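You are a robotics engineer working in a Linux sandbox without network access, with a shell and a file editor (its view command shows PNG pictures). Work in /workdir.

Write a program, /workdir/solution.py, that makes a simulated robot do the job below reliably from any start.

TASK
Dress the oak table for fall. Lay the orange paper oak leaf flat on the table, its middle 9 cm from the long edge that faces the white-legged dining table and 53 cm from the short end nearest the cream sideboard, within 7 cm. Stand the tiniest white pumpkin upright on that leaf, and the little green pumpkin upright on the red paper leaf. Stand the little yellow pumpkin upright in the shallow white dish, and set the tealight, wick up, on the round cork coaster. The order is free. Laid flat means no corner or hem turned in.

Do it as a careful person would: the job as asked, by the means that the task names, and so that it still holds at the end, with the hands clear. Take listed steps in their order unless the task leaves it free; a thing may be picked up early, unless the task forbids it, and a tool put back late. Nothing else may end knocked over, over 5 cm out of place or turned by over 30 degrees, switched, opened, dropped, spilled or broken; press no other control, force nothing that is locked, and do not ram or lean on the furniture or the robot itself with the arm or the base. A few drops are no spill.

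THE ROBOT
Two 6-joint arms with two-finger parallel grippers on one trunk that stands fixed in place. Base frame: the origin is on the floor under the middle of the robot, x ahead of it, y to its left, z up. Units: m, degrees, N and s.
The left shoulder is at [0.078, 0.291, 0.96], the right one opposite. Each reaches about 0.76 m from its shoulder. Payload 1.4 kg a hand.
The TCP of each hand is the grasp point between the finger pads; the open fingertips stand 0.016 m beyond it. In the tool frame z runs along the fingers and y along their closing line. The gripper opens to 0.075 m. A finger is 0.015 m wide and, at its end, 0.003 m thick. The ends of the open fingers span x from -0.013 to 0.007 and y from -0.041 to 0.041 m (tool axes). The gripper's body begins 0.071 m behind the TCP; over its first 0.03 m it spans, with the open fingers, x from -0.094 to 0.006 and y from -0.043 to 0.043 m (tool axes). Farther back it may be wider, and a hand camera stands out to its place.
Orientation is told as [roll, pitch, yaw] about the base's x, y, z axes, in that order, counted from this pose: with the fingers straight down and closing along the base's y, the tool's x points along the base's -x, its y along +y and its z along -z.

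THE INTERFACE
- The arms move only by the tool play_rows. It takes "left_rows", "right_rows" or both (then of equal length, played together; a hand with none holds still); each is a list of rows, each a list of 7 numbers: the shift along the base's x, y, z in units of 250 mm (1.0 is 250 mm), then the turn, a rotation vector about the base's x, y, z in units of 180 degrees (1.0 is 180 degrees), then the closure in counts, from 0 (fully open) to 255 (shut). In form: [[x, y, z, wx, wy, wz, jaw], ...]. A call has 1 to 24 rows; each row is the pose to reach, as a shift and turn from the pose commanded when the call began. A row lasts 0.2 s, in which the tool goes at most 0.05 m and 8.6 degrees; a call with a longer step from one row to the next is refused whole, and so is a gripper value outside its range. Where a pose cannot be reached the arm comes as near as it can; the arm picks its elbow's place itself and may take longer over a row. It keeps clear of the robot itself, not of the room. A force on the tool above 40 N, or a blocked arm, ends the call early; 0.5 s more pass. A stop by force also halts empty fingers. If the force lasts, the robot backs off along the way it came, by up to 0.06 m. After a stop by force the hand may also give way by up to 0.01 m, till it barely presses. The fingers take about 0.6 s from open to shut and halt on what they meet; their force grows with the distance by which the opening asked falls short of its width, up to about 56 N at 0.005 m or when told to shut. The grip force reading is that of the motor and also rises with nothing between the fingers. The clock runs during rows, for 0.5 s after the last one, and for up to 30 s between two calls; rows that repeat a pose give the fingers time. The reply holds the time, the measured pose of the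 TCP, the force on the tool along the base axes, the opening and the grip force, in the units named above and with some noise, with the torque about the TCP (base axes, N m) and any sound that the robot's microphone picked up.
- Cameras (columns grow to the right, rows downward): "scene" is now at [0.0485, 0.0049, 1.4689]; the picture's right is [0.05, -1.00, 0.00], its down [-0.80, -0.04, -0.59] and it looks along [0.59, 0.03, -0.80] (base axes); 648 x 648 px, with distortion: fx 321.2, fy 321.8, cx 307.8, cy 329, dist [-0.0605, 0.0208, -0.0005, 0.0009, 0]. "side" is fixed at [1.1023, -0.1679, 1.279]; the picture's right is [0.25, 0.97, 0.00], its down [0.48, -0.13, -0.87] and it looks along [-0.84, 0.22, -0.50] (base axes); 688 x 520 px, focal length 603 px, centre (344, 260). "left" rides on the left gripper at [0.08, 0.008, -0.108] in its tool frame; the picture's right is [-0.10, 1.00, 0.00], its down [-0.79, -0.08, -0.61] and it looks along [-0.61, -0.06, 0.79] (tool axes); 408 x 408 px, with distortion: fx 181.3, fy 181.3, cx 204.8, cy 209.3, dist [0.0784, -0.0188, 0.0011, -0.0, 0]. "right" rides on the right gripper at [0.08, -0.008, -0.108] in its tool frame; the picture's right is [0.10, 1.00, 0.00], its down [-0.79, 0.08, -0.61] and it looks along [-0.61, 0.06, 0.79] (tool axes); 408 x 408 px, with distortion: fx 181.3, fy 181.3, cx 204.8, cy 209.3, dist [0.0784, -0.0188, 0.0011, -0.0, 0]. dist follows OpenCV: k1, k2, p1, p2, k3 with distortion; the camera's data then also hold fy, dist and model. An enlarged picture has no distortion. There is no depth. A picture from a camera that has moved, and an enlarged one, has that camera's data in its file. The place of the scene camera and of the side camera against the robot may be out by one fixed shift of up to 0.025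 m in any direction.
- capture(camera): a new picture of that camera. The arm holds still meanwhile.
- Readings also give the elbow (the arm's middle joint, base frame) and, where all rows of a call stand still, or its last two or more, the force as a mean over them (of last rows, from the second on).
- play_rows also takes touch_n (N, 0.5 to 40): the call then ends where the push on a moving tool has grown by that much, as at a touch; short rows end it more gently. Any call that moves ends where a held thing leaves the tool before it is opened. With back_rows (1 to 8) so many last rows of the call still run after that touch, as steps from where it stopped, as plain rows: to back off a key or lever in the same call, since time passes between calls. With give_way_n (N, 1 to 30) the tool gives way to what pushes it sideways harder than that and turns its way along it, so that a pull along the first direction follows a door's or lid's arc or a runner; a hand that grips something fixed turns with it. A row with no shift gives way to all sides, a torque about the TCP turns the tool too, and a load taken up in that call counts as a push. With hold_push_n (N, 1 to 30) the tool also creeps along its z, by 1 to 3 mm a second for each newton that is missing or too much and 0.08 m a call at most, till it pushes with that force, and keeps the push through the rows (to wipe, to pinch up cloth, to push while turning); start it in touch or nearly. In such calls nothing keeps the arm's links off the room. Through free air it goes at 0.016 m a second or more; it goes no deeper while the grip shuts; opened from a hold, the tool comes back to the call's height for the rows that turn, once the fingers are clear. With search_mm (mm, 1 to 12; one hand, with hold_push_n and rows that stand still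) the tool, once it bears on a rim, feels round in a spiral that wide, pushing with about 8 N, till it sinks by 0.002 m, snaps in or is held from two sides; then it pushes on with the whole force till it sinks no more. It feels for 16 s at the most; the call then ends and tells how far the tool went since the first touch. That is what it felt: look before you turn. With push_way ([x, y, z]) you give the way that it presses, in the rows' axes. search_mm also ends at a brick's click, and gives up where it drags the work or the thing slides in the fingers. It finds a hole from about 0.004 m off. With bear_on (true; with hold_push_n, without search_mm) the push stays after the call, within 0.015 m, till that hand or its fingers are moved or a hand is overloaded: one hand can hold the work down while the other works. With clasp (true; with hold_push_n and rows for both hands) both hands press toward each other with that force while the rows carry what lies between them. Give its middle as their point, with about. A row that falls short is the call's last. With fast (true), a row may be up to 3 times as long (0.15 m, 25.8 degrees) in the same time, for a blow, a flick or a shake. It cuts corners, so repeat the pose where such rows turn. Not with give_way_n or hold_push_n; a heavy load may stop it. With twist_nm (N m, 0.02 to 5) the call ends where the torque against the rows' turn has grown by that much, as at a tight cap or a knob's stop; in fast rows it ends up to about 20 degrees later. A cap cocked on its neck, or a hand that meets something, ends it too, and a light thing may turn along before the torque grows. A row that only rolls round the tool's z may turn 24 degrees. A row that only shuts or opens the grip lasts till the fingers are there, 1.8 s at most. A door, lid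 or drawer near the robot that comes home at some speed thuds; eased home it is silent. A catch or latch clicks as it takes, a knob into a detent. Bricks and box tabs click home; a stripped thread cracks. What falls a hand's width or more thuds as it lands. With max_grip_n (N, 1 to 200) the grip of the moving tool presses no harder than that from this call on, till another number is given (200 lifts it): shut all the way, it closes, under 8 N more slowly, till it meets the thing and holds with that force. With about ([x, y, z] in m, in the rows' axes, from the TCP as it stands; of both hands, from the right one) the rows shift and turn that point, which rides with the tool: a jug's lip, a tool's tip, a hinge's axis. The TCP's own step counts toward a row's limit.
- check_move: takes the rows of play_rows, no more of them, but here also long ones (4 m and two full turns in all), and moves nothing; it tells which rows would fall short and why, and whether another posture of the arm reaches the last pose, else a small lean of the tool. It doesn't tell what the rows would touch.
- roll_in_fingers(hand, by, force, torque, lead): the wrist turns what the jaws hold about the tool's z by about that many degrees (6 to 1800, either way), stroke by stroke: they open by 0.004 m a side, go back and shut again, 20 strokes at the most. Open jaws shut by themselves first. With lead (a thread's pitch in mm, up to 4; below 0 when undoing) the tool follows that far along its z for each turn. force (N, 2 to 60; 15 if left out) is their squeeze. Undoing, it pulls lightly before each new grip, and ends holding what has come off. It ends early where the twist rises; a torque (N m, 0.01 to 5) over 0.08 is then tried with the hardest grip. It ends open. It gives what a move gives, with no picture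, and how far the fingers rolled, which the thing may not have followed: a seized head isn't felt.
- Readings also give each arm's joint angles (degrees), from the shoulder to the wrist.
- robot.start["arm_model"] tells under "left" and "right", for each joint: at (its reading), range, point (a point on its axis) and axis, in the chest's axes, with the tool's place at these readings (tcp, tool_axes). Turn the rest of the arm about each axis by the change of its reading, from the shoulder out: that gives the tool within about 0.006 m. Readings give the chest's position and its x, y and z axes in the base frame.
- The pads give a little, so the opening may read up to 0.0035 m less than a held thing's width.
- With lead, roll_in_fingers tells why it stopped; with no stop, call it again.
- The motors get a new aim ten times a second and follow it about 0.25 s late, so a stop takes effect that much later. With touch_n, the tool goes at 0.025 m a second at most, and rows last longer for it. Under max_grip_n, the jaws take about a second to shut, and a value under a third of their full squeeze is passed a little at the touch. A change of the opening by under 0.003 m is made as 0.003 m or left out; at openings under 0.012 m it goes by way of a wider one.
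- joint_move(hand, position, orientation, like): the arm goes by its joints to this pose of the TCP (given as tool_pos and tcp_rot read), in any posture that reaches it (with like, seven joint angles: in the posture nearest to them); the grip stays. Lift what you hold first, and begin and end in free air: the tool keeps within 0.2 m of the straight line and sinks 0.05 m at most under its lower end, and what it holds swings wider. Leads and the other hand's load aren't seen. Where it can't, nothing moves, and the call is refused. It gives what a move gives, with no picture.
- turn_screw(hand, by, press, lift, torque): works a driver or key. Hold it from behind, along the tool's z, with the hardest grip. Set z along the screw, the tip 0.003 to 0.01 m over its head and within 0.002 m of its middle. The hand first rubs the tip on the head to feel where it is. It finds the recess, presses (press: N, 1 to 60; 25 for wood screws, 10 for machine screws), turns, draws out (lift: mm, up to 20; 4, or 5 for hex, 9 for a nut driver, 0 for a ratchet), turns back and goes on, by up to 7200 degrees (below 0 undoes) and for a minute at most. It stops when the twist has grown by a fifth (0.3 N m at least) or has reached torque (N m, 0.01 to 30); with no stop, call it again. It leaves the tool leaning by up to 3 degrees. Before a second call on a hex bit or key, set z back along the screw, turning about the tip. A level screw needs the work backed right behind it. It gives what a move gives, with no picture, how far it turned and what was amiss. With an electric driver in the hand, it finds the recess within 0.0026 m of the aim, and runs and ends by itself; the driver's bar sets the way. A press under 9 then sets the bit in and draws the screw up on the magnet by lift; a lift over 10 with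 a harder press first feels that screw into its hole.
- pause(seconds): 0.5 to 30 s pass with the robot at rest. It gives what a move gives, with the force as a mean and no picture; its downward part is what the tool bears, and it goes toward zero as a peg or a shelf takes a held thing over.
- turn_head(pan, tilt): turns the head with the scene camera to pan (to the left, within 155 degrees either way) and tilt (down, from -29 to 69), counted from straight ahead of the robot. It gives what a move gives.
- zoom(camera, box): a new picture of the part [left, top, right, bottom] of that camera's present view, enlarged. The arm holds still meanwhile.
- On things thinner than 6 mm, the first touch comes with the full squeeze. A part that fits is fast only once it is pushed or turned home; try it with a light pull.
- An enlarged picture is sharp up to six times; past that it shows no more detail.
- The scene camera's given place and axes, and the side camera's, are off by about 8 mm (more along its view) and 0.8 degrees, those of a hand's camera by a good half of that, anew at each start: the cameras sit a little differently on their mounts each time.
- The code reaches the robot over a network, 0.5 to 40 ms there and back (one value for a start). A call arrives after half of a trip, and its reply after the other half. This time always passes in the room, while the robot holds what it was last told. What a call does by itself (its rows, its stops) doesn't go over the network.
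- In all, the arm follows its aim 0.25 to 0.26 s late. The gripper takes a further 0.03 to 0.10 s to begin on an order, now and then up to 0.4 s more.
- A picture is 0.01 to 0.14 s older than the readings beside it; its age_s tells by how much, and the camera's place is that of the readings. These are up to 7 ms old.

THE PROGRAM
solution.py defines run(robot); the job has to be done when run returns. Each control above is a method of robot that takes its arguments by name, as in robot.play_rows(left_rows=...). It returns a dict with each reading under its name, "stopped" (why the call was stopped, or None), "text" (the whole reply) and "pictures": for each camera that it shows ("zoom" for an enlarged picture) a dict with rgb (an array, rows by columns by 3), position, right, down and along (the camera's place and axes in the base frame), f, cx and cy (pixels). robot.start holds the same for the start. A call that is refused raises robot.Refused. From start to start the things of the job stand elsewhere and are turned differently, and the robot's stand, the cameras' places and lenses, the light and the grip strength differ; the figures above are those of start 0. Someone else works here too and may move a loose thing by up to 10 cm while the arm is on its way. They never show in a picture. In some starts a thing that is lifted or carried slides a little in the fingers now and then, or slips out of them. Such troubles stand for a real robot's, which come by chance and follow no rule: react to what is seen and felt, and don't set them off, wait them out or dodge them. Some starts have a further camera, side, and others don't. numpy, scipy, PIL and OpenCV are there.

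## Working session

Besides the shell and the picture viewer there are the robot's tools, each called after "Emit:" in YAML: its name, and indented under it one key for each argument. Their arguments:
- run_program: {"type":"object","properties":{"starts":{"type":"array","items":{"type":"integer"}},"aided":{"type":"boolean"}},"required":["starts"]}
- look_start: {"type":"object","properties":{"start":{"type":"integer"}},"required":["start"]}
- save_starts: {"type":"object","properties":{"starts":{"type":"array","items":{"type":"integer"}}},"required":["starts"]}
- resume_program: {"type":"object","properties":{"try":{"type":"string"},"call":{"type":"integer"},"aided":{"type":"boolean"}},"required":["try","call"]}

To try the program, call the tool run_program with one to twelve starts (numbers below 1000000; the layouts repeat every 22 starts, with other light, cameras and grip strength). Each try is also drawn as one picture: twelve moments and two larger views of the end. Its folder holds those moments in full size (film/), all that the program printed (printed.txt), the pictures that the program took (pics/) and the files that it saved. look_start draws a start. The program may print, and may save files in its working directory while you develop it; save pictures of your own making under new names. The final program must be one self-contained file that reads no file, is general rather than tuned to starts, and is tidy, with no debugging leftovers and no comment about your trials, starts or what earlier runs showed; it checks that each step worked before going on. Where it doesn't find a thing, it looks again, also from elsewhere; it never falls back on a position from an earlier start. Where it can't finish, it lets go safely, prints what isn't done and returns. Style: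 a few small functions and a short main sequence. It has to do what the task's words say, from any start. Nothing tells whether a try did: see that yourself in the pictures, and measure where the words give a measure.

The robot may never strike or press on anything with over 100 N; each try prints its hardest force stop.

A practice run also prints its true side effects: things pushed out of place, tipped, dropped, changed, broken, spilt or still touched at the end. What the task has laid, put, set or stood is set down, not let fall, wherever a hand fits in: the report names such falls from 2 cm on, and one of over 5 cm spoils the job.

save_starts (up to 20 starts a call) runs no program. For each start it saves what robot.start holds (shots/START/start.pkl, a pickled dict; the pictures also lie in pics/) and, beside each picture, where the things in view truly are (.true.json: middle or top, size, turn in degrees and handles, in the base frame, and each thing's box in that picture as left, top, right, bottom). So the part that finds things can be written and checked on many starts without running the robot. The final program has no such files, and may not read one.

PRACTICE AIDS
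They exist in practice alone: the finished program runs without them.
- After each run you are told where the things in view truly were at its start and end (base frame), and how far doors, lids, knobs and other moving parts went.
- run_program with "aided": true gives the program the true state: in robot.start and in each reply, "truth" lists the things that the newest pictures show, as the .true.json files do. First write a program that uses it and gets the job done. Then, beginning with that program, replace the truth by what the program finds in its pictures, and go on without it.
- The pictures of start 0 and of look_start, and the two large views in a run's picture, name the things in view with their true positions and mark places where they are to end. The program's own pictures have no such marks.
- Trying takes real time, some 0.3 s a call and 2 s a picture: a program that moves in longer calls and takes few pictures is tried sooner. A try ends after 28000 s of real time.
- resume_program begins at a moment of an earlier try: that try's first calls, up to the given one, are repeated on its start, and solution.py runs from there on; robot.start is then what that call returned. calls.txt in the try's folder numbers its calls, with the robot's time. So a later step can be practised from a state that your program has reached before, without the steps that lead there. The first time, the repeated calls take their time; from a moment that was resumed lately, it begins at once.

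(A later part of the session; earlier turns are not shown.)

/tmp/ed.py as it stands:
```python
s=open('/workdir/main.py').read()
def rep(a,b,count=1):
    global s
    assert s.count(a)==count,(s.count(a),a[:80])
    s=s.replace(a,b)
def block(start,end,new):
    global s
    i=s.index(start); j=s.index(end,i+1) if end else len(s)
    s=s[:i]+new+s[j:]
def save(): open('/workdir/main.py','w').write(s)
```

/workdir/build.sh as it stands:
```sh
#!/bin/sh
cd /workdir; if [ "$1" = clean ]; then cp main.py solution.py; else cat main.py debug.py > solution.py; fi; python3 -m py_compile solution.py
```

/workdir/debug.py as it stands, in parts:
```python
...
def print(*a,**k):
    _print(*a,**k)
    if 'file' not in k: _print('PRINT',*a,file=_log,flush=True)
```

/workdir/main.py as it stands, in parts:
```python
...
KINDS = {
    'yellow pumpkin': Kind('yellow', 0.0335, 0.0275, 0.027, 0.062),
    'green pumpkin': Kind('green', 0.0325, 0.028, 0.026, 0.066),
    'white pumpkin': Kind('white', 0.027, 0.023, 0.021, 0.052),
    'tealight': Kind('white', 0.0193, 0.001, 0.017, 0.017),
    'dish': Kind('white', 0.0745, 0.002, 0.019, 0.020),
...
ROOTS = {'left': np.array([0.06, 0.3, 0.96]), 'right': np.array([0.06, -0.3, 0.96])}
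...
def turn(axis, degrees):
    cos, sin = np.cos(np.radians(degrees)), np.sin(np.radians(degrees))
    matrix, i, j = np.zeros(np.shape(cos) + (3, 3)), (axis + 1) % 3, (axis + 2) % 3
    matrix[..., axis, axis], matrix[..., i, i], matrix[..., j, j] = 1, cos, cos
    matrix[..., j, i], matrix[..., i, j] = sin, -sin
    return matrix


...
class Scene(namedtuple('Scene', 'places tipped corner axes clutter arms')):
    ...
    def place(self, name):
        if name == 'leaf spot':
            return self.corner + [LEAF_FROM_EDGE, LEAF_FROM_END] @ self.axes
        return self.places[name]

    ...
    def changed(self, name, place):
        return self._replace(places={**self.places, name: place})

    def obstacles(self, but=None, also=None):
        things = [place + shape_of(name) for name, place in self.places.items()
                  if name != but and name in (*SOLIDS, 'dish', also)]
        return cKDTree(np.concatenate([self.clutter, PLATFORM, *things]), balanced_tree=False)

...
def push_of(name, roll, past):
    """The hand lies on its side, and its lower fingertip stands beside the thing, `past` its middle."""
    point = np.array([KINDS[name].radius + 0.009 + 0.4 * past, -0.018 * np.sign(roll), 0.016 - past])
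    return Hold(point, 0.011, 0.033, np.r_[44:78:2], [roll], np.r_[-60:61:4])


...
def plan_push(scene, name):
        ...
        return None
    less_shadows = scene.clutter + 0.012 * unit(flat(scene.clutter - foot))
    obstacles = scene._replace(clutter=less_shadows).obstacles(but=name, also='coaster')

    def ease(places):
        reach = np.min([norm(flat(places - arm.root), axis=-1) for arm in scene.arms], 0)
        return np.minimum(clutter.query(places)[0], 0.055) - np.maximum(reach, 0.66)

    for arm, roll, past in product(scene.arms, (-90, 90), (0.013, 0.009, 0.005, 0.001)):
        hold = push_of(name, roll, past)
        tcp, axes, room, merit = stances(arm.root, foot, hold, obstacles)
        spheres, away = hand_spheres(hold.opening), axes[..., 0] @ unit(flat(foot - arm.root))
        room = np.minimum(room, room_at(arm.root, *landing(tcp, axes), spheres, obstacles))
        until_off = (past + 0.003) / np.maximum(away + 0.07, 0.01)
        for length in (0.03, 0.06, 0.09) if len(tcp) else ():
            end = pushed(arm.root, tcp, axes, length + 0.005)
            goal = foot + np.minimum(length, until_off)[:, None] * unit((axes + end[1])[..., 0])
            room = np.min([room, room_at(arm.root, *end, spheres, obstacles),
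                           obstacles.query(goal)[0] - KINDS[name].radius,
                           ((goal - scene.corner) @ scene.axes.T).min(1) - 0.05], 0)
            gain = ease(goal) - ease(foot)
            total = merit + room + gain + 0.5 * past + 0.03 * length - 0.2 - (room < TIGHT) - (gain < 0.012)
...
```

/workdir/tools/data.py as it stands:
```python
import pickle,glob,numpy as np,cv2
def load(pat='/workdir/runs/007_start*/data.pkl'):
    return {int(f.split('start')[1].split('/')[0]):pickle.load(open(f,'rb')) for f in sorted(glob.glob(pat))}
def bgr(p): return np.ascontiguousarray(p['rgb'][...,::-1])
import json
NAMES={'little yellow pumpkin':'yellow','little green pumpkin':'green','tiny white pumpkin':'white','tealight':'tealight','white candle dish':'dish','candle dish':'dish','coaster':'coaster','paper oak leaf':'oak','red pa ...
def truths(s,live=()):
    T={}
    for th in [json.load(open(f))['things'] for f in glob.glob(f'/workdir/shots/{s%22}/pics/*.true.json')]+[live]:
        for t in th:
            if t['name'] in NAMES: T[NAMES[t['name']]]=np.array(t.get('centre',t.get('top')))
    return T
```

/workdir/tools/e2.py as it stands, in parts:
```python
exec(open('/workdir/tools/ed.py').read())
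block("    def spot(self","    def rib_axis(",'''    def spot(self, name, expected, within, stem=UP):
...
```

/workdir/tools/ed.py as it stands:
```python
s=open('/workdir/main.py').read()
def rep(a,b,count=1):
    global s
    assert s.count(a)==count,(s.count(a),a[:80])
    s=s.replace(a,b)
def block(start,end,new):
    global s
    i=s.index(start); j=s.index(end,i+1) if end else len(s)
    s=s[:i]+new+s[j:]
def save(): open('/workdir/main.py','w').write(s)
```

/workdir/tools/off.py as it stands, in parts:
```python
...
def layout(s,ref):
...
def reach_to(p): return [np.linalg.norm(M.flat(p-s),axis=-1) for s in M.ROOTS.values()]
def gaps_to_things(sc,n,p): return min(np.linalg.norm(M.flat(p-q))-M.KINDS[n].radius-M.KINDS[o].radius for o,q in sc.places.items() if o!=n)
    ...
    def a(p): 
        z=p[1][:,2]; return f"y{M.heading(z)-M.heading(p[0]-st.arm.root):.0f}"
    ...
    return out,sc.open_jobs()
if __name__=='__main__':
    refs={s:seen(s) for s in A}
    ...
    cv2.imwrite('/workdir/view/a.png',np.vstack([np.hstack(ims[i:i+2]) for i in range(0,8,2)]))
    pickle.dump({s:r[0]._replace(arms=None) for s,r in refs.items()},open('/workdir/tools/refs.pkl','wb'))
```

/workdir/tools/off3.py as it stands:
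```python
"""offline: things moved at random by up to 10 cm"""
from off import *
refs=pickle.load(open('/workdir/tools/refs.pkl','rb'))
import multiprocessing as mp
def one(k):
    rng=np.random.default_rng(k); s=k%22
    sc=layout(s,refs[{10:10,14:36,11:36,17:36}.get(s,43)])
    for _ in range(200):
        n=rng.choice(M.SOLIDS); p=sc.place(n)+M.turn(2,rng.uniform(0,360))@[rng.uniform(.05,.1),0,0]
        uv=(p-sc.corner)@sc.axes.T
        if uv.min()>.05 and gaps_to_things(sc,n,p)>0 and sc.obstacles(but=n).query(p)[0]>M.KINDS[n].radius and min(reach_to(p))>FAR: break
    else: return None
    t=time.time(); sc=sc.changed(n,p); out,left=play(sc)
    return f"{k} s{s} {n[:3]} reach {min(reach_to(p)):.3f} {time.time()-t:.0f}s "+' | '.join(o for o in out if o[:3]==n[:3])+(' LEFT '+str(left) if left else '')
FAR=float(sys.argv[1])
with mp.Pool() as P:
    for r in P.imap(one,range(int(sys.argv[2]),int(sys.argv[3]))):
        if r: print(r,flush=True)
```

View /workdir/view/a.png

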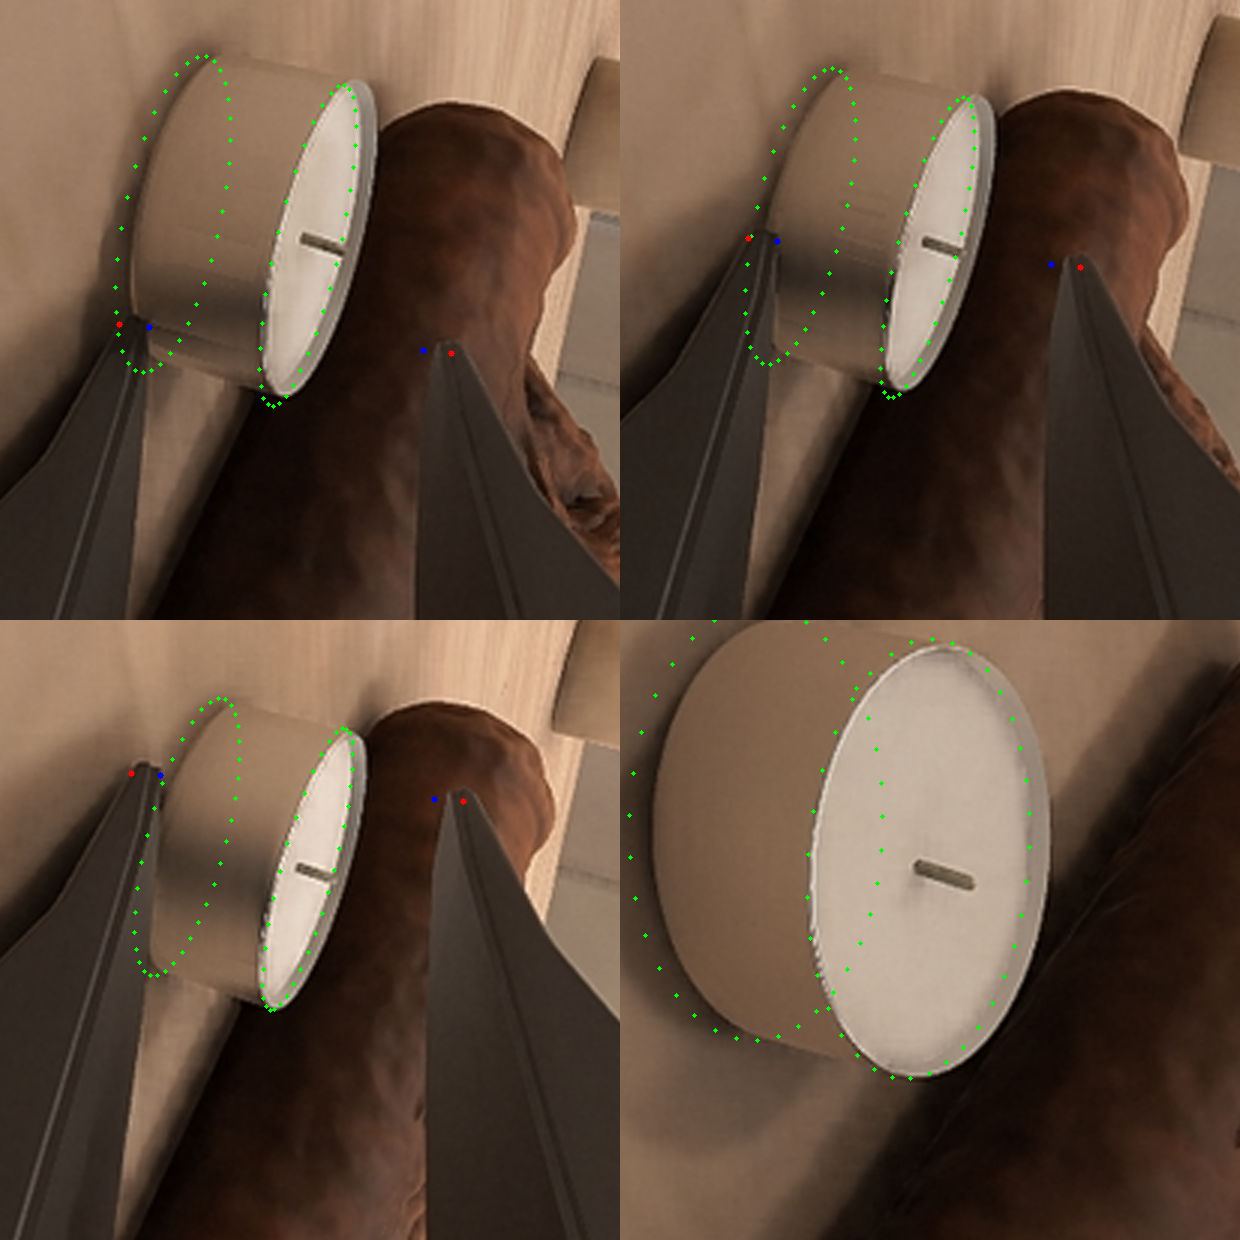

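```bash
cd /workdir; grep -h -A3 '"tealight"' shots/4/pics/*scene.true.json | head -5; python3 - <<'EOF'
import json,glob
for t in json.load(open(glob.glob('/workdir/shots/4/pics/*scene.true.json')[0]))['things']:
    if t['name']=='tealight': print(t)
EOF
cat > /tmp/e1.py <<'EOF'
exec(open('/workdir/tools/ed.py').read())
rep("(0.013, 0.009, 0.005, 0.001)","(0.02, 0.016, 0.012, 0.008)")
rep("(past + 0.003) / np.maximum","(past - 0.004) / np.maximum")
rep("KINDS[name].radius + 0.009 + 0.4 * past","KINDS[name].radius + 0.008 + 0.3 * past")
save()
EOF
python3 /tmp/e1.py; ./build.sh; cd tools; export OMP_NUM_THREADS=1; (timeout 560 python3 off3.py .70 0 60)
```

```text
{"time_s": 0.0, "things": [{"name": "paper oak leaf", "centre": [0.474, -0.349, 0.78], "corners": [[0.444, -0.413, 0.78], [0.559, -0.397, 0.78], [0.49, -0.289, 0.78], [0.409, -0.301, 0.78]], "top_z": 0.78, "own_corners": [[0.559, -0.393, 0.78], [0.454, -0.283, 0.78], [0.41, -0.351, 0.78], [0.498, -0.411, 0.78]], "lies_open": 1.0, "box": [408, 281, 441, 328]}, {"name": "table edge near the pumpkin candle", "top": [0.47, -0.17, 0.78], "size": [0.14, 0.16], "yaw": 180.0}, {"name": "tiny white pumpkin", "centre": [0.596, -0.023, 0.806], "size": [0.052, 0.055, 0.052], "yaw": -25.0, "tilt": 0, "foot_top_z": [0.78, 0.832], "box": [284, 268, 303, 286]}, {"name": "tealight", "centre": [0.721, -0.166, 0.788], "size": [0.038, 0.038, 0.017], "yaw": -175.0, "tilt": 0, "foot_top_z": [0.78, 0.797], "box": [331, 238, 343, 251]}, {"name": "coaster", "top": [0.71, 0.0, 0.786], "size": [0.08, 0.08], "yaw": 180.0}, {"name": "little green pumpkin", "centre": [0.711, 0.113, 0.813], "size": [0.066, 0.065, 0.066], "yaw": -53.0, "tilt": 0, "foot_top_z": [0.78, 0.846], "box": [235, 240, 257, 262]}, {"name": "red paper leaf", "centre":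 [0.665, 0.24, 0.78], "corners": [[0.683, 0.17, 0.78], [0.76, 0.257, 0.78], [0.642, 0.296, 0.78], [0.584, 0.232, 0.78]], "top_z": 0.78, "own_corners": [[0.758, 0.26, 0.78], [0.606, 0.275, 0.78], [0.618, 0.196, 0.78], [0.722, 0.206, 0.78]], "lies_open": 1.0, "box": [205, 253, 228, 268]}, {"name": "little yellow pumpkin", "centre": [0.444, 0.281, 0.811], "size": [0.07, 0.068, 0.062], "yaw": -103.0, "tilt": 0, "foot_top_z": [0.78, 0.842], "box": [164, 329, 188, 345]}, {"name": "candle dish", "top": [0.48, 0.12, 0.786], "size": [0.07, 0.07], "yaw": 180.0}, {"name": "white candle dish", "centre": [0.48, 0.12, 0.79], "size": [0.15, 0.148, 0.02], "yaw": 180.0, "tilt": 0, "foot_top_z": [0.78, 0.8], "box": [214, 293, 271, 341]}]}
{'name': 'tealight', 'centre': [0.721, -0.166, 0.788], 'size': [0.038, 0.038, 0.017], 'yaw': -175.0, 'tilt': 0, 'foot_top_z': [0.78, 0.797], 'box': [331, 238, 343, 251]}
0 s0 gre reach 0.718 23s gre l r6 t58 ro30 y-0>y20
2 s2 tea reach 0.740 27s  LEFT ['tealight']
3 s3 tea reach 0.745 23s  LEFT ['tealight']
4 s4 gre reach 0.713 21s gre l r7 t56 ro30 y-10>y-10
6 s6 gre reach 0.709 25s gre l r11 t56 ro30 y-10>y-10
7 s7 tea reach 0.710 27s tea> r r7 t60 ro90 y10>y10 o76 | tea r r5 t50 y0>y0
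9 s9 gre reach 0.714 24s gre l r7 t56 ro30 y-10>y-30
10 s10 tea reach 0.709 27s tea> r r13 t64 ro90 y14>y14 o205 | tea r r9 t50 y-10>y0 o171 | tea l r21 t40 y10>y-10
12 s12 gre reach 0.713 22s gre l r8 t56 ro30 y-10>y-0
14 s14 tea reach 0.706 26s tea r r3 t52 y0>y-0
15 s15 gre reach 0.785 21s  LEFT ['green pumpkin']
18 s18 tea reach 0.729 41s tea> r r6 t66 ro-90 y-10>y-10 o219 LEFT ['tealight']
20 s20 gre reach 0.755 33s  LEFT ['green pumpkin']
22 s0 tea reach 0.727 39s tea> r r4 t66 ro-90 y-10>y-10 o242 LEFT ['tealight']
24 s2 tea reach 0.731 36s  LEFT ['tealight']
25 s3 tea reach 0.729 36s  LEFT ['tealight']
26 s4 gre reach 0.762 34s  LEFT ['green pumpkin']
28 s6 gre reach 0.714 32s gre l r6 t56 ro-30 y10>y-50
29 s7 tea reach 0.735 38s  LEFT ['tealight']
31 s9 gre reach 0.740 34s  LEFT ['green pumpkin']
32 s10 tea reach 0.716 26s tea> l r10 t62 ro-90 y-10>y-10 o197 | tea l r3 t52 y10>y-20
34 s12 tea reach 0.711 37s  LEFT ['tealight']
36 s14 tea reach 0.715 39s tea> r r4 t64 ro-90 y-10>y-10 o379 LEFT ['tealight']
37 s15 gre reach 0.802 22s  LEFT ['green pumpkin']
40 s18 tea reach 0.730 41s tea> r r3 t66 ro-90 y-10>y-10 o168 | tea> r r7 t62 ro-90 y-10>y-10 o248 LEFT ['tealight']
42 s20 gre reach 0.794 29s  LEFT ['green pumpkin']
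44 s0 tea reach 0.705 29s tea r r3 t52 y0>y-0
46 s2 tea reach 0.719 40s tea> r r3 t60 ro-90 y-10>y-10 o258 LEFT ['tealight']
47 s3 tea reach 0.751 30s  LEFT ['tealight']
48 s4 tea reach 0.711 31s  LEFT ['tealight']
50 s6 gre reach 0.711 29s gre l r10 t56 ro30 y-10>y-10
51 s7 tea reach 0.706 39s  LEFT ['tealight']
53 s9 gre reach 0.760 34s  LEFT ['green pumpkin']
54 s10 tea reach 0.716 43s tea> l r5 t68 ro-90 y2>y2 o297 | tea r r10 t44 y-20>y0 L7 o175 | tea l r24 t40 y0>y0
```

```bash
cd /workdir/tools; export OMP_NUM_THREADS=1; cat > off4.py <<'EOF'
from off import *
import cv2, multiprocessing as mp
refs=pickle.load(open('/workdir/tools/refs.pkl','rb'))
def make(k,FAR=.70):
    rng=np.random.default_rng(k); s=k%22
    sc=layout(s,refs[{10:10,14:36,11:36,17:36}.get(s,43)])
    for _ in range(200):
        n=rng.choice(M.SOLIDS); p=sc.place(n)+M.turn(2,rng.uniform(0,360))@[rng.uniform(.05,.1),0,0]
        uv=(p-sc.corner)@sc.axes.T
        if uv.min()>.05 and gaps_to_things(sc,n,p)>0 and sc.obstacles(but=n).query(p)[0]>M.KINDS[n].radius and min(reach_to(p))>FAR: break
    return sc.changed(n,p),n
def draw(sc,label):
    im=np.zeros((400,400,3),np.uint8); px=lambda p:(int(200-p[1]*500),int(470-p[0]*500))
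    for p in sc.clutter: cv2.circle(im,px(p),2,(80,int((p[2]-.78)*1200),255),-1)
    for n,p in sc.places.items(): cv2.circle(im,px(p),int(M.KINDS[n].radius*500),(0,255,0),1); cv2.putText(im,n[:3],px(p),0,.4,(255,255,255))
    for S in M.ROOTS.values(): cv2.circle(im,px(S),int(.696*500),(255,100,0),1)
    cv2.putText(im,label,(5,15),0,.5,(255,255,255)); return im
def one(k):
    sc,n=make(k); return draw(sc,str(k))[:300,40:360]
if __name__=='__main__':
    ims=[one(int(k)) for k in sys.argv[1:]]
    ims+=[ims[0]*0]*(-len(ims)%4)
    cv2.imwrite('/workdir/view/a.png',np.vstack([np.hstack(ims[i:i+4]) for i in range(0,len(ims),4)]))
EOF
python3 off4.py 2 3 18 22 24 25 29 34 36 46 48 51 20 26 31 53
```

```text
(no output)
```

View /workdir/view/a.png

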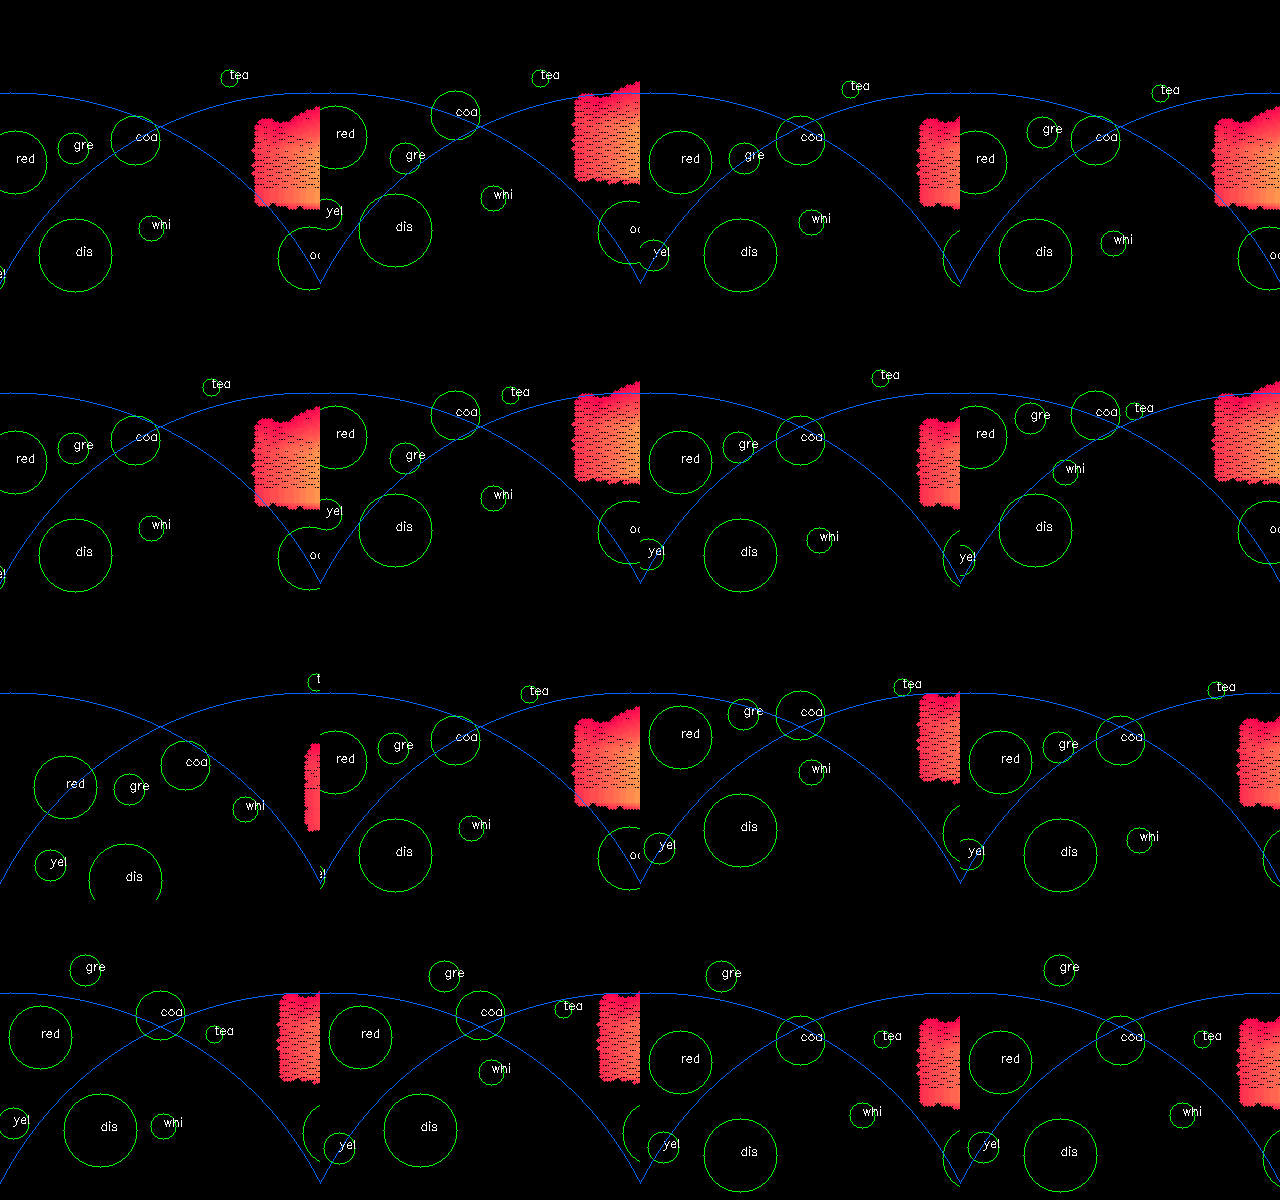

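```bash
cd /workdir && wc -l main.py debug.py && sed -n 1,420p main.py
```

```text
 1152 main.py
   56 debug.py
 1208 total
"""Dresses the oak table for fall.

The head camera surveys the table, the next job within reach is planned round the other things,
and a hand camera guides the last centimetres. The next survey shows whether the job has held;
if it has not, it is planned anew. Lengths are in metres, angles in degrees.
"""
from collections import Counter, namedtuple
from itertools import product

import cv2
import numpy as np
from numpy.linalg import norm
from scipy import ndimage
from scipy.optimize import least_squares
from scipy.spatial import cKDTree
from scipy.spatial.transform import Rotation

# ------------------------------------------------------------------ the job

TABLE = 0.78
LEAF_FROM_EDGE, LEAF_FROM_END = 0.09, 0.53
TIPPED = 25
UP = np.array([0.0, 0.0, 1.0])

# A thing's outline is a spheroid (radius, half its depth) whose middle is `level` over its foot.
Kind = namedtuple('Kind', 'colour radius depth level height')
KINDS = {
    'yellow pumpkin': Kind('yellow', 0.0335, 0.0275, 0.027, 0.062),
    'green pumpkin': Kind('green', 0.0325, 0.028, 0.026, 0.066),
    'white pumpkin': Kind('white', 0.027, 0.023, 0.021, 0.052),
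    'tealight': Kind('white', 0.0193, 0.001, 0.017, 0.017),
    'dish': Kind('white', 0.0745, 0.002, 0.019, 0.020),
    'coaster': Kind('cork', 0.05, 0.003, 0.004, 0.006),
    'oak leaf': Kind('orange', 0.065, 0, 0, 0),
    'red leaf': Kind('red', 0.065, 0, 0, 0),
}
PUMPKINS = ('white pumpkin', 'green pumpkin', 'yellow pumpkin')
SOLIDS = ('tealight', *PUMPKINS)

# Where a thing belongs, how high that seat is, how far off its middle the thing may be aimed
# and within what distance it counts as in place. Far jobs come first, while the way is free.
Job = namedtuple('Job', 'base seat slack within')
JOBS = {
    'tealight': Job('coaster', 0.006, 0.028, 0.034),
    'green pumpkin': Job('red leaf', 0.0, 0.021, 0.030),
    'oak leaf': Job('leaf spot', 0.0, 0.036, 0.045),
    'white pumpkin': Job('oak leaf', 0.0, 0.021, 0.030),
    'yellow pumpkin': Job('dish', 0.006, 0.007, 0.025),
}


class Trouble(Exception):
    """A step has not gone as planned."""


def flat(vector):
    return vector * (1 - UP)


def unit(vector):
    return vector / np.maximum(norm(vector, axis=-1, keepdims=True), 1e-9)


def angle_of(cosine):
    return np.degrees(np.arccos(np.clip(cosine, -1, 1)))


def heading(vector):
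    return np.degrees(np.arctan2(vector[..., 1], vector[..., 0]))


# ------------------------------------------------------------------ the arms
# Joints from the arm's root on: azimuth, shoulder, elbow, wrist pitch, wrist sway, roll.

ROOTS = {'left': np.array([0.06, 0.3, 0.96]), 'right': np.array([0.06, -0.3, 0.96])}
OFFSET, UPPER_ARM, FOREARM, WRIST_LINK, STRAIGHT = 0.02, 0.264, 0.2522, 0.074, 13.76
SPAN = 0.513
WRIST = np.array([-0.044, 0, -0.1663])
FINGERS_DOWN = np.diag([-1.0, 1.0, -1.0])
JOINT_LOW = np.array([-140, -84, 0, -84, -84, -114])
JOINT_HIGH = np.array([140, 114, 135, 84, 84, 114])
FOLDED = np.array([0.0, -10, 95, 70, 0, 0])
OPEN, GRIP_FORCE = 0.075, 10
FRICTION = np.array([0.2, 0.7, 0.45, 0.42, 0.25, 0.25])


def turn(axis, degrees):
    cos, sin = np.cos(np.radians(degrees)), np.sin(np.radians(degrees))
    matrix, i, j = np.zeros(np.shape(cos) + (3, 3)), (axis + 1) % 3, (axis + 2) % 3
    matrix[..., axis, axis], matrix[..., i, i], matrix[..., j, j] = 1, cos, cos
    matrix[..., j, i], matrix[..., i, j] = sin, -sin
    return matrix


def attitude(yaw, tilt, roll=0.0):
    """Tool axes with the fingers tilted from straight down toward the heading `yaw`."""
    return turn(2, yaw) @ turn(1, -tilt) @ FINGERS_DOWN @ turn(2, roll)


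def joints_for(root, tcp, axes):
    """The joints that come nearest to a pose, and by how much the arm could stretch further."""
    wrist = tcp + axes @ WRIST - root
    azimuth = heading(wrist)
    local = turn(2, -azimuth) @ axes
    pitch = np.arctan2(-local[..., 2, 2], local[..., 0, 2])
    out = norm(wrist[..., :2], axis=-1) - OFFSET - WRIST_LINK * np.cos(pitch)
    up = wrist[..., 2] + WRIST_LINK * np.sin(pitch)
    span = np.clip(np.hypot(out, up), 0.1, SPAN)
    bend = np.arccos((span ** 2 - UPPER_ARM ** 2 - FOREARM ** 2) / (2 * UPPER_ARM * FOREARM))
    shoulder = np.arctan2(out, up) - np.arcsin(FOREARM * np.sin(bend) / span)
    elbow = bend + np.radians(STRAIGHT)
    rest = [shoulder, elbow, pitch + np.pi / 2 - shoulder - elbow,
            np.arcsin(np.clip(local[..., 1, 2], -1, 1)),
            np.arctan2(local[..., 1, 0], local[..., 1, 1])]
    return np.stack([azimuth, *np.degrees(rest)], -1), SPAN - np.hypot(out, up)


def links(root, joints):
    """The places of the elbow, the pitch joint and the wrist."""
    azimuth, shoulder, elbow, pitch = np.moveaxis(joints, -1, 0)[:4]
    plane = turn(2, azimuth)
    places = [root + OFFSET * plane[..., 0]]
    for length, lean in ((UPPER_ARM, shoulder), (FOREARM, shoulder + elbow - STRAIGHT),
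                         (WRIST_LINK, shoulder + elbow + pitch)):
        places.append(places[-1] + length * (plane @ turn(1, lean))[..., 2])
    return places[1:]


def pose_of(root, joints):
    axes = (turn(2, joints[..., 0]) @ turn(1, joints[..., 1:4].sum(-1) - 90)
            @ turn(2, joints[..., 4]) @ turn(1, 90) @ turn(2, joints[..., 5]))
    return links(root, joints)[-1] - axes @ WRIST, axes


def within_reach(root, pose):
    return pose_of(root, joints_for(root, *pose)[0])


def swing_from(start, end):
    """The rotation vectors that take tool axes into other ones."""
    return Rotation.from_matrix(end @ np.swapaxes(start, -1, -2)).as_rotvec()


def between(start, end, count=12):
    """Poses along the straight way from one pose to another."""
    share = np.linspace(0, 1, count)[:, None]
    return (start[0] + share * (end[0] - start[0]),
            Rotation.from_rotvec(share * swing_from(start[1], end[1])).as_matrix() @ start[1])


def rows_needed(start, end, stride, degrees):
    return np.maximum(norm(end[0] - start[0], axis=-1) / stride,
                      np.degrees(norm(swing_from(start[1], end[1]), axis=-1)) / degrees)


class Arm:
    """One arm. Its aim leads each joint by that joint's friction, which it learns as it moves.

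    Its readings are shifted so that its camera sees things where the head camera does.
    """

    def __init__(self, robot, side):
        self.robot, self.side, self.reply = robot, side, robot.start
        self.shift, self.mount, self.sighted = np.zeros(3), np.zeros(3), {}
        self.aim, self.wanted = self.pose(), self.joints()
        self.opening, self.friction = OPEN, FRICTION.copy()

    @property
    def root(self):
        return ROOTS[self.side] + self.shift

    def pose(self):
        angles = self.reply[self.side + '_tcp_rot']
        axes = Rotation.from_euler('xyz', angles, degrees=True).as_matrix() @ FINGERS_DOWN
        return self.reply[self.side + '_tool_pos'] + self.shift, axes

    def correct(self, gap):
        self.shift, self.aim = self.shift - gap, (self.aim[0] - gap, self.aim[1])

    def agree_with(self, places):
        """Takes it for its own error if the head has found a thing near where the hand last saw it."""
        for name in set(self.sighted) & set(places):
            if norm(flat(gap := self.sighted[name] - places[name])) < 0.075:
                self.correct(gap)
        self.sighted = {}

    def joints(self):
        return joints_for(self.root, *self.pose())[0]

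    def width(self):
        return self.reply[self.side + '_width']

    def play(self, postures, **options):
        """Commands joint postures row by row, with rows put in where a step would be too long."""
        aims = [self.aim]
        for pose in zip(*pose_of(self.root, postures)):
            count = 2 + int(rows_needed(aims[-1], pose, 0.048, 8.3))
            aims += [*zip(*between(aims[-1], pose, count))][1:]
        jaw = round(255 * (1 - self.opening / OPEN))
        for first in range(1, len(aims), 24):
            batch = aims[first:first + 24]
            options[self.side + '_rows'] = [
                np.r_[(tcp - self.aim[0]) / 0.25, swing_from(self.aim[1], axes) / np.pi].tolist() + [jaw]
                for tcp, axes in batch]
            self.reply, self.aim = self.robot.play_rows(**options), batch[-1]
            if self.reply['stopped']:
                self.aim, self.wanted = self.pose(), self.joints()
                raise Trouble(f'the {self.side} arm {self.reply["stopped"]}')

    def follow(self, waypoints, stride=0.03, free=True):
        """Goes through joint postures, by at most `stride` a row; not `free` means near a touch.

        The straighter the elbow, the slower it goes: there a quick hand strays from its readings.
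        """
        corners = [self.joints() if free else self.wanted, *waypoints]
        corners = np.clip(corners, JOINT_LOW - 3, JOINT_HIGH + 3)
        fine = np.concatenate([np.linspace(a, b, 10) for a, b in zip(corners, corners[1:])])
        rows = rows_needed(pose_of(self.root, fine[:-1]), pose_of(self.root, fine[1:]), stride, 5)
        rows = np.r_[0, np.maximum(rows, abs(np.diff(420 / (fine[:, 2] - STRAIGHT)))).cumsum()]
        marks = np.linspace(0, rows[-1], int(rows[-1]) + 2)
        path = np.transpose([np.interp(marks, rows, joint) for joint in fine.T])
        ways = np.clip(np.diff(path, axis=0) / 0.06, -1, 1)
        self.wanted = path[-1]
        self.play(path[1:] + self.friction * ways)
        if free:
            if norm(self.pose()[0] - pose_of(self.root, self.wanted)[0]) > 0.025:
                raise Trouble(f'the {self.side} arm has fallen short')
            short = np.clip(self.wanted - self.joints(), -0.5, 0.5) * np.trunc(ways[-1])
            self.friction = np.clip(self.friction + 0.3 * short, FRICTION / 2, 1.6 * FRICTION)

    def line(self, *poses, stride=0.03, free=True):
        start = self.pose() if free else pose_of(self.root, self.wanted)
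        legs = [joints_for(self.root, *between(a, b))[0][1:] for a, b in zip((start, *poses), poses)]
        self.follow(np.concatenate(legs), stride, free)

    def feel_down(self, depth, step=0.003):
        """Sinks in small steps until the hand is held up; says whether it was."""
        tcp, axes = pose_of(self.root, self.wanted)
        lags = [self.pose()[0][2] - tcp[2]]
        for sunk in np.arange(step, depth + step, step):
            self.line((tcp - sunk * UP, axes), free=False)
            lags.append(self.pose()[0][2] - (tcp[2] - sunk))
            if len(lags) > 2 and lags[-1] - lags[-3] > 1.4 * step and lags[-1] > step:
                return True
        return False

    def set_fingers(self, opening):
        """Eases the aim to where the arm is, then moves the fingers."""
        self.wanted = self.joints()
        self.play(self.wanted[None])
        self.opening = opening
        self.play(self.wanted[None], max_grip_n=GRIP_FORCE)

    def holds(self):
        return self.opening == 0 and self.width() > 0.02 and self.reply[self.side + '_grip_force'] > 2

    def unfold(self, tcp, axes):
        """Swings round folded, then comes down on a pose from above."""
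        above = joints_for(self.root, tcp + 0.05 * UP, axes)[0]
        self.follow([np.r_[above[0], FOLDED[1:]], above, joints_for(self.root, tcp, axes)[0]])

    def park(self, aside=125):
        """Lets go, setting down what it still holds; rises, folds and swings out of the head's view."""
        if self.holds():
            self.feel_down(0.15)
        if self.opening == 0:
            self.set_fingers(OPEN)
        tcp, axes = self.pose()
        high = flat(tcp) + max(TABLE + 0.17, tcp[2]) * UP
        rise = joints_for(self.root, *between((tcp, axes), (high, axes)))[0]
        aside *= np.sign(ROOTS[self.side][1])
        self.follow([*rise, np.r_[rise[-1, 0], FOLDED[1:]], np.r_[aside, FOLDED[1:]]])
        self.restate_aim()

    def restate_aim(self):
        """Commands the aim outright, so that the robot surely counts the next rows from it."""
        self.aim = pose_of(self.root, self.wanted)
        angles = Rotation.from_matrix(self.aim[1] @ FINGERS_DOWN).as_euler('xyz', degrees=True)
        self.reply = self.robot.joint_move(hand=self.side, position=(self.aim[0] - self.shift).tolist(),
                                           orientation=angles.tolist())

    def picture(self, box=(0, 0, 408, 408)):
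        return zoom(self.robot, self.side, box)

    def check_camera(self):
        """Parks in stages, and measures how the camera sits on its mount by what stays dark."""
        pictures = []
        for aside in (75, 100, 125):
            self.park(aside)
            pictures.append(self.picture((104, 150, 304, 350)))
        grey = np.max([picture['rgb'].mean(2) for picture in pictures], 0)
        self.mount = mount_error(Camera(pictures[-1]), grey, *self.pose(), self.width())

    def look(self, box=(0, 0, 408, 408)):
        tcp, axes = self.pose()
        return View(self.picture(box), self.shift + axes @ self.mount, tcp)

    def close_up(self, place, half=72):
        whole = Camera(self.picture(), self.shift)
        pixel = np.clip(206 + (whole.project(place) - whole.centre) * 181 / whole.focal, half, 408 - half)
        return self.look([*(pixel - half), *(pixel + half)])


# ------------------------------------------------------------------ seeing
# Colours are log(R/G), log(G/B) and log brightness, less those of the table's wood.
# Each has a rule for its pixels, its typical hue and how far a patch may be from that.

COLOURS = {
    'white': (lambda a, b, v: (a + 0.6 * b < -0.075) & (b < 0.04) & (a > -0.3) & (v > -0.6),
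              (-0.12, -0.09), 0.09),
    'green': (lambda a, b, v: (a - 0.5 * b < -0.13) & (b > 0.05) & (v > -1.3), (-0.18, 0.23), 0.12),
    'yellow': (lambda a, b, v: (b > 0.25) & (a < 0.12 + 0.15 * b) & (a > -0.05), (0.09, 0.72), 0.22),
    'cork': (lambda a, b, v: (b + 0.5 * a > 0.16) & (a > -0.02) & (a < 0.28) & (v > -0.8),
             (0.08, 0.28), 0.08),
    'orange': (lambda a, b, v: (a + 0.5 * b > 0.18) & (a < 0.34) & (v > -0.6), (0.2, 0.29), 0.1),
    'red': (lambda a, b, v: (a > 0.3) & (v > -0.8), (0.54, 0.18), 0.18),
}
Sighting = namedtuple('Sighting', 'quality place')


def by_quality(sightings):
    return sorted(sightings, key=lambda sighting: -sighting.quality)


def disc(size):
    return cv2.getStructuringElement(cv2.MORPH_ELLIPSE, (size, size))


def pieces(mask):
    count, labels, stats, _ = cv2.connectedComponentsWithStats(cv2.morphologyEx(mask, cv2.MORPH_OPEN, disc(3)))
    return [labels == i for i in range(1, count) if stats[i, cv2.CC_STAT_AREA] > 25]


def local_mean(image, mask):
    weight = np.float32(mask)[..., None]
    return cv2.blur(image * weight, (15, 15)) / (cv2.blur(weight, (15, 15))[..., None] + 1e-6)


def outline_of(mask):
    contours = cv2.findContours(mask.astype(np.uint8), cv2.RETR_EXTERNAL, cv2.CHAIN_APPROX_NONE)[0]
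    return max(contours, key=len)[:, 0]


def zoom(robot, camera, box):
    return robot.zoom(camera=camera, box=[float(side) for side in box])['pictures']['zoom']


class Camera:
    """The geometry of an undistorted picture whose stated place is out by `shift`."""

    def __init__(self, picture, shift=0):
        self.eye = np.array(picture['position']) + shift
        self.axes = np.array([picture['right'], picture['down'], picture['along']])
        self.focal, self.centre = picture['f'], np.array([picture['cx'], picture['cy']])

    def rays(self, pixels):
        slopes = (pixels - self.centre) / self.focal
        return unit(np.concatenate([slopes, np.ones_like(slopes[..., :1])], -1) @ self.axes)

    def on_plane(self, pixels, height=TABLE):
        rays = self.rays(pixels)
        return self.eye + rays * (height - self.eye[2]) / np.minimum(rays[..., 2:], -1e-3)

    def project(self, points):
        local = (points - self.eye) @ self.axes.T
        return self.centre + self.focal * local[..., :2] / np.maximum(local[..., 2:], 1e-3)

    def sample(self, image, points, outside):
        pixels = self.project(points).astype(np.float32)
        return cv2.remap(image, pixels, None, cv2.INTER_LINEAR, borderValue=(outside,) * 3)


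class View(Camera):
    """A picture with its colours set against the wood that shows round a given point."""

    def __init__(self, picture, shift, around):
        super().__init__(picture, shift)
        log = np.log(cv2.GaussianBlur(picture['rgb'].astype(np.float32), (0, 0), 0.8) + 4)
        a, b, v = log[..., 0] - log[..., 1], log[..., 1] - log[..., 2], log.mean(2)
        ground = self.on_plane(np.dstack(np.indices(a.shape)[::-1]))
        wood = ((norm(flat(ground - around), axis=2) < 0.3) & (v > 4.1)
                & (a > 0.08) & (a < 0.3) & (b > 0.06) & (b < 0.35))
        self.tone = np.dstack([a, b, v])
        self.tone -= np.median(self.tone[wood], 0) if wood.any() else np.float32([0.19, 0.19, 5])
        robot = (self.tone[..., 2] < -0.9) & (self.tone[..., 1] < 0)
        self.blind = np.pad(cv2.dilate(robot.astype(np.uint8), disc(7))[2:-2, 2:-2], 2,
                            constant_values=1)

    def patches(self, colour):
        """Masks of a colour, each reaching to where the hue is halfway to that of its surroundings."""
        rule, typical, tolerance = COLOURS[colour]
        hue, mask = self.tone[..., :2], rule(*self.tone.transpose(2, 0, 1)).astype(np.uint8)
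        mask = sum((patch for patch in pieces(mask) if norm(np.median(hue[patch], 0) - typical) < tolerance),
                   np.zeros_like(mask))
        wide = cv2.dilate(mask, disc(7))
        own, other = (norm(hue - local_mean(hue, part), axis=2) for part in (mask, 1 - wide))
        return pieces(mask | wide & (own < other))

    def find(self, name, expected=None, height_doubt=0.001):
        """All that looks like the thing, the best first."""
        kind, patches = KINDS[name], self.patches(KINDS[name].colour)
        if kind.height:
            found = [each for patch in patches for each in self.fit_round(patch, kind, expected, height_doubt)]
        else:
            found = self.fit_leaves(patches, kind)
        return by_quality(found)

    def open_edge(self, patch):
        """A patch's outline, but for where the robot or the picture's border cuts it."""
        edge = outline_of(patch)
        return edge[self.blind[edge[:, 1], edge[:, 0]] == 0]

    def fit_leaves(self, patches, kind):
        """A leaf is the hull of a large patch and the small ones near it, since it may be covered."""
        edges = [self.on_plane(outline_of(patch))[:, :2].astype(np.float32) for patch in patches]
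        for edge in (edge for edge in edges if 0.0015 < cv2.contourArea(edge) < 0.016):
            near = [other for other in edges if norm(other - edge.mean(0), axis=1).max() < 0.13]
            hull = cv2.moments(cv2.convexHull(np.concatenate([edge, *near])))
            middle = np.array([hull['m10'] / hull['m00'], hull['m01'] / hull['m00'], TABLE])
            yield Sighting(1 - 2 * abs(np.sqrt(hull['m00'] / np.pi) / kind.radius - 1), middle)
```

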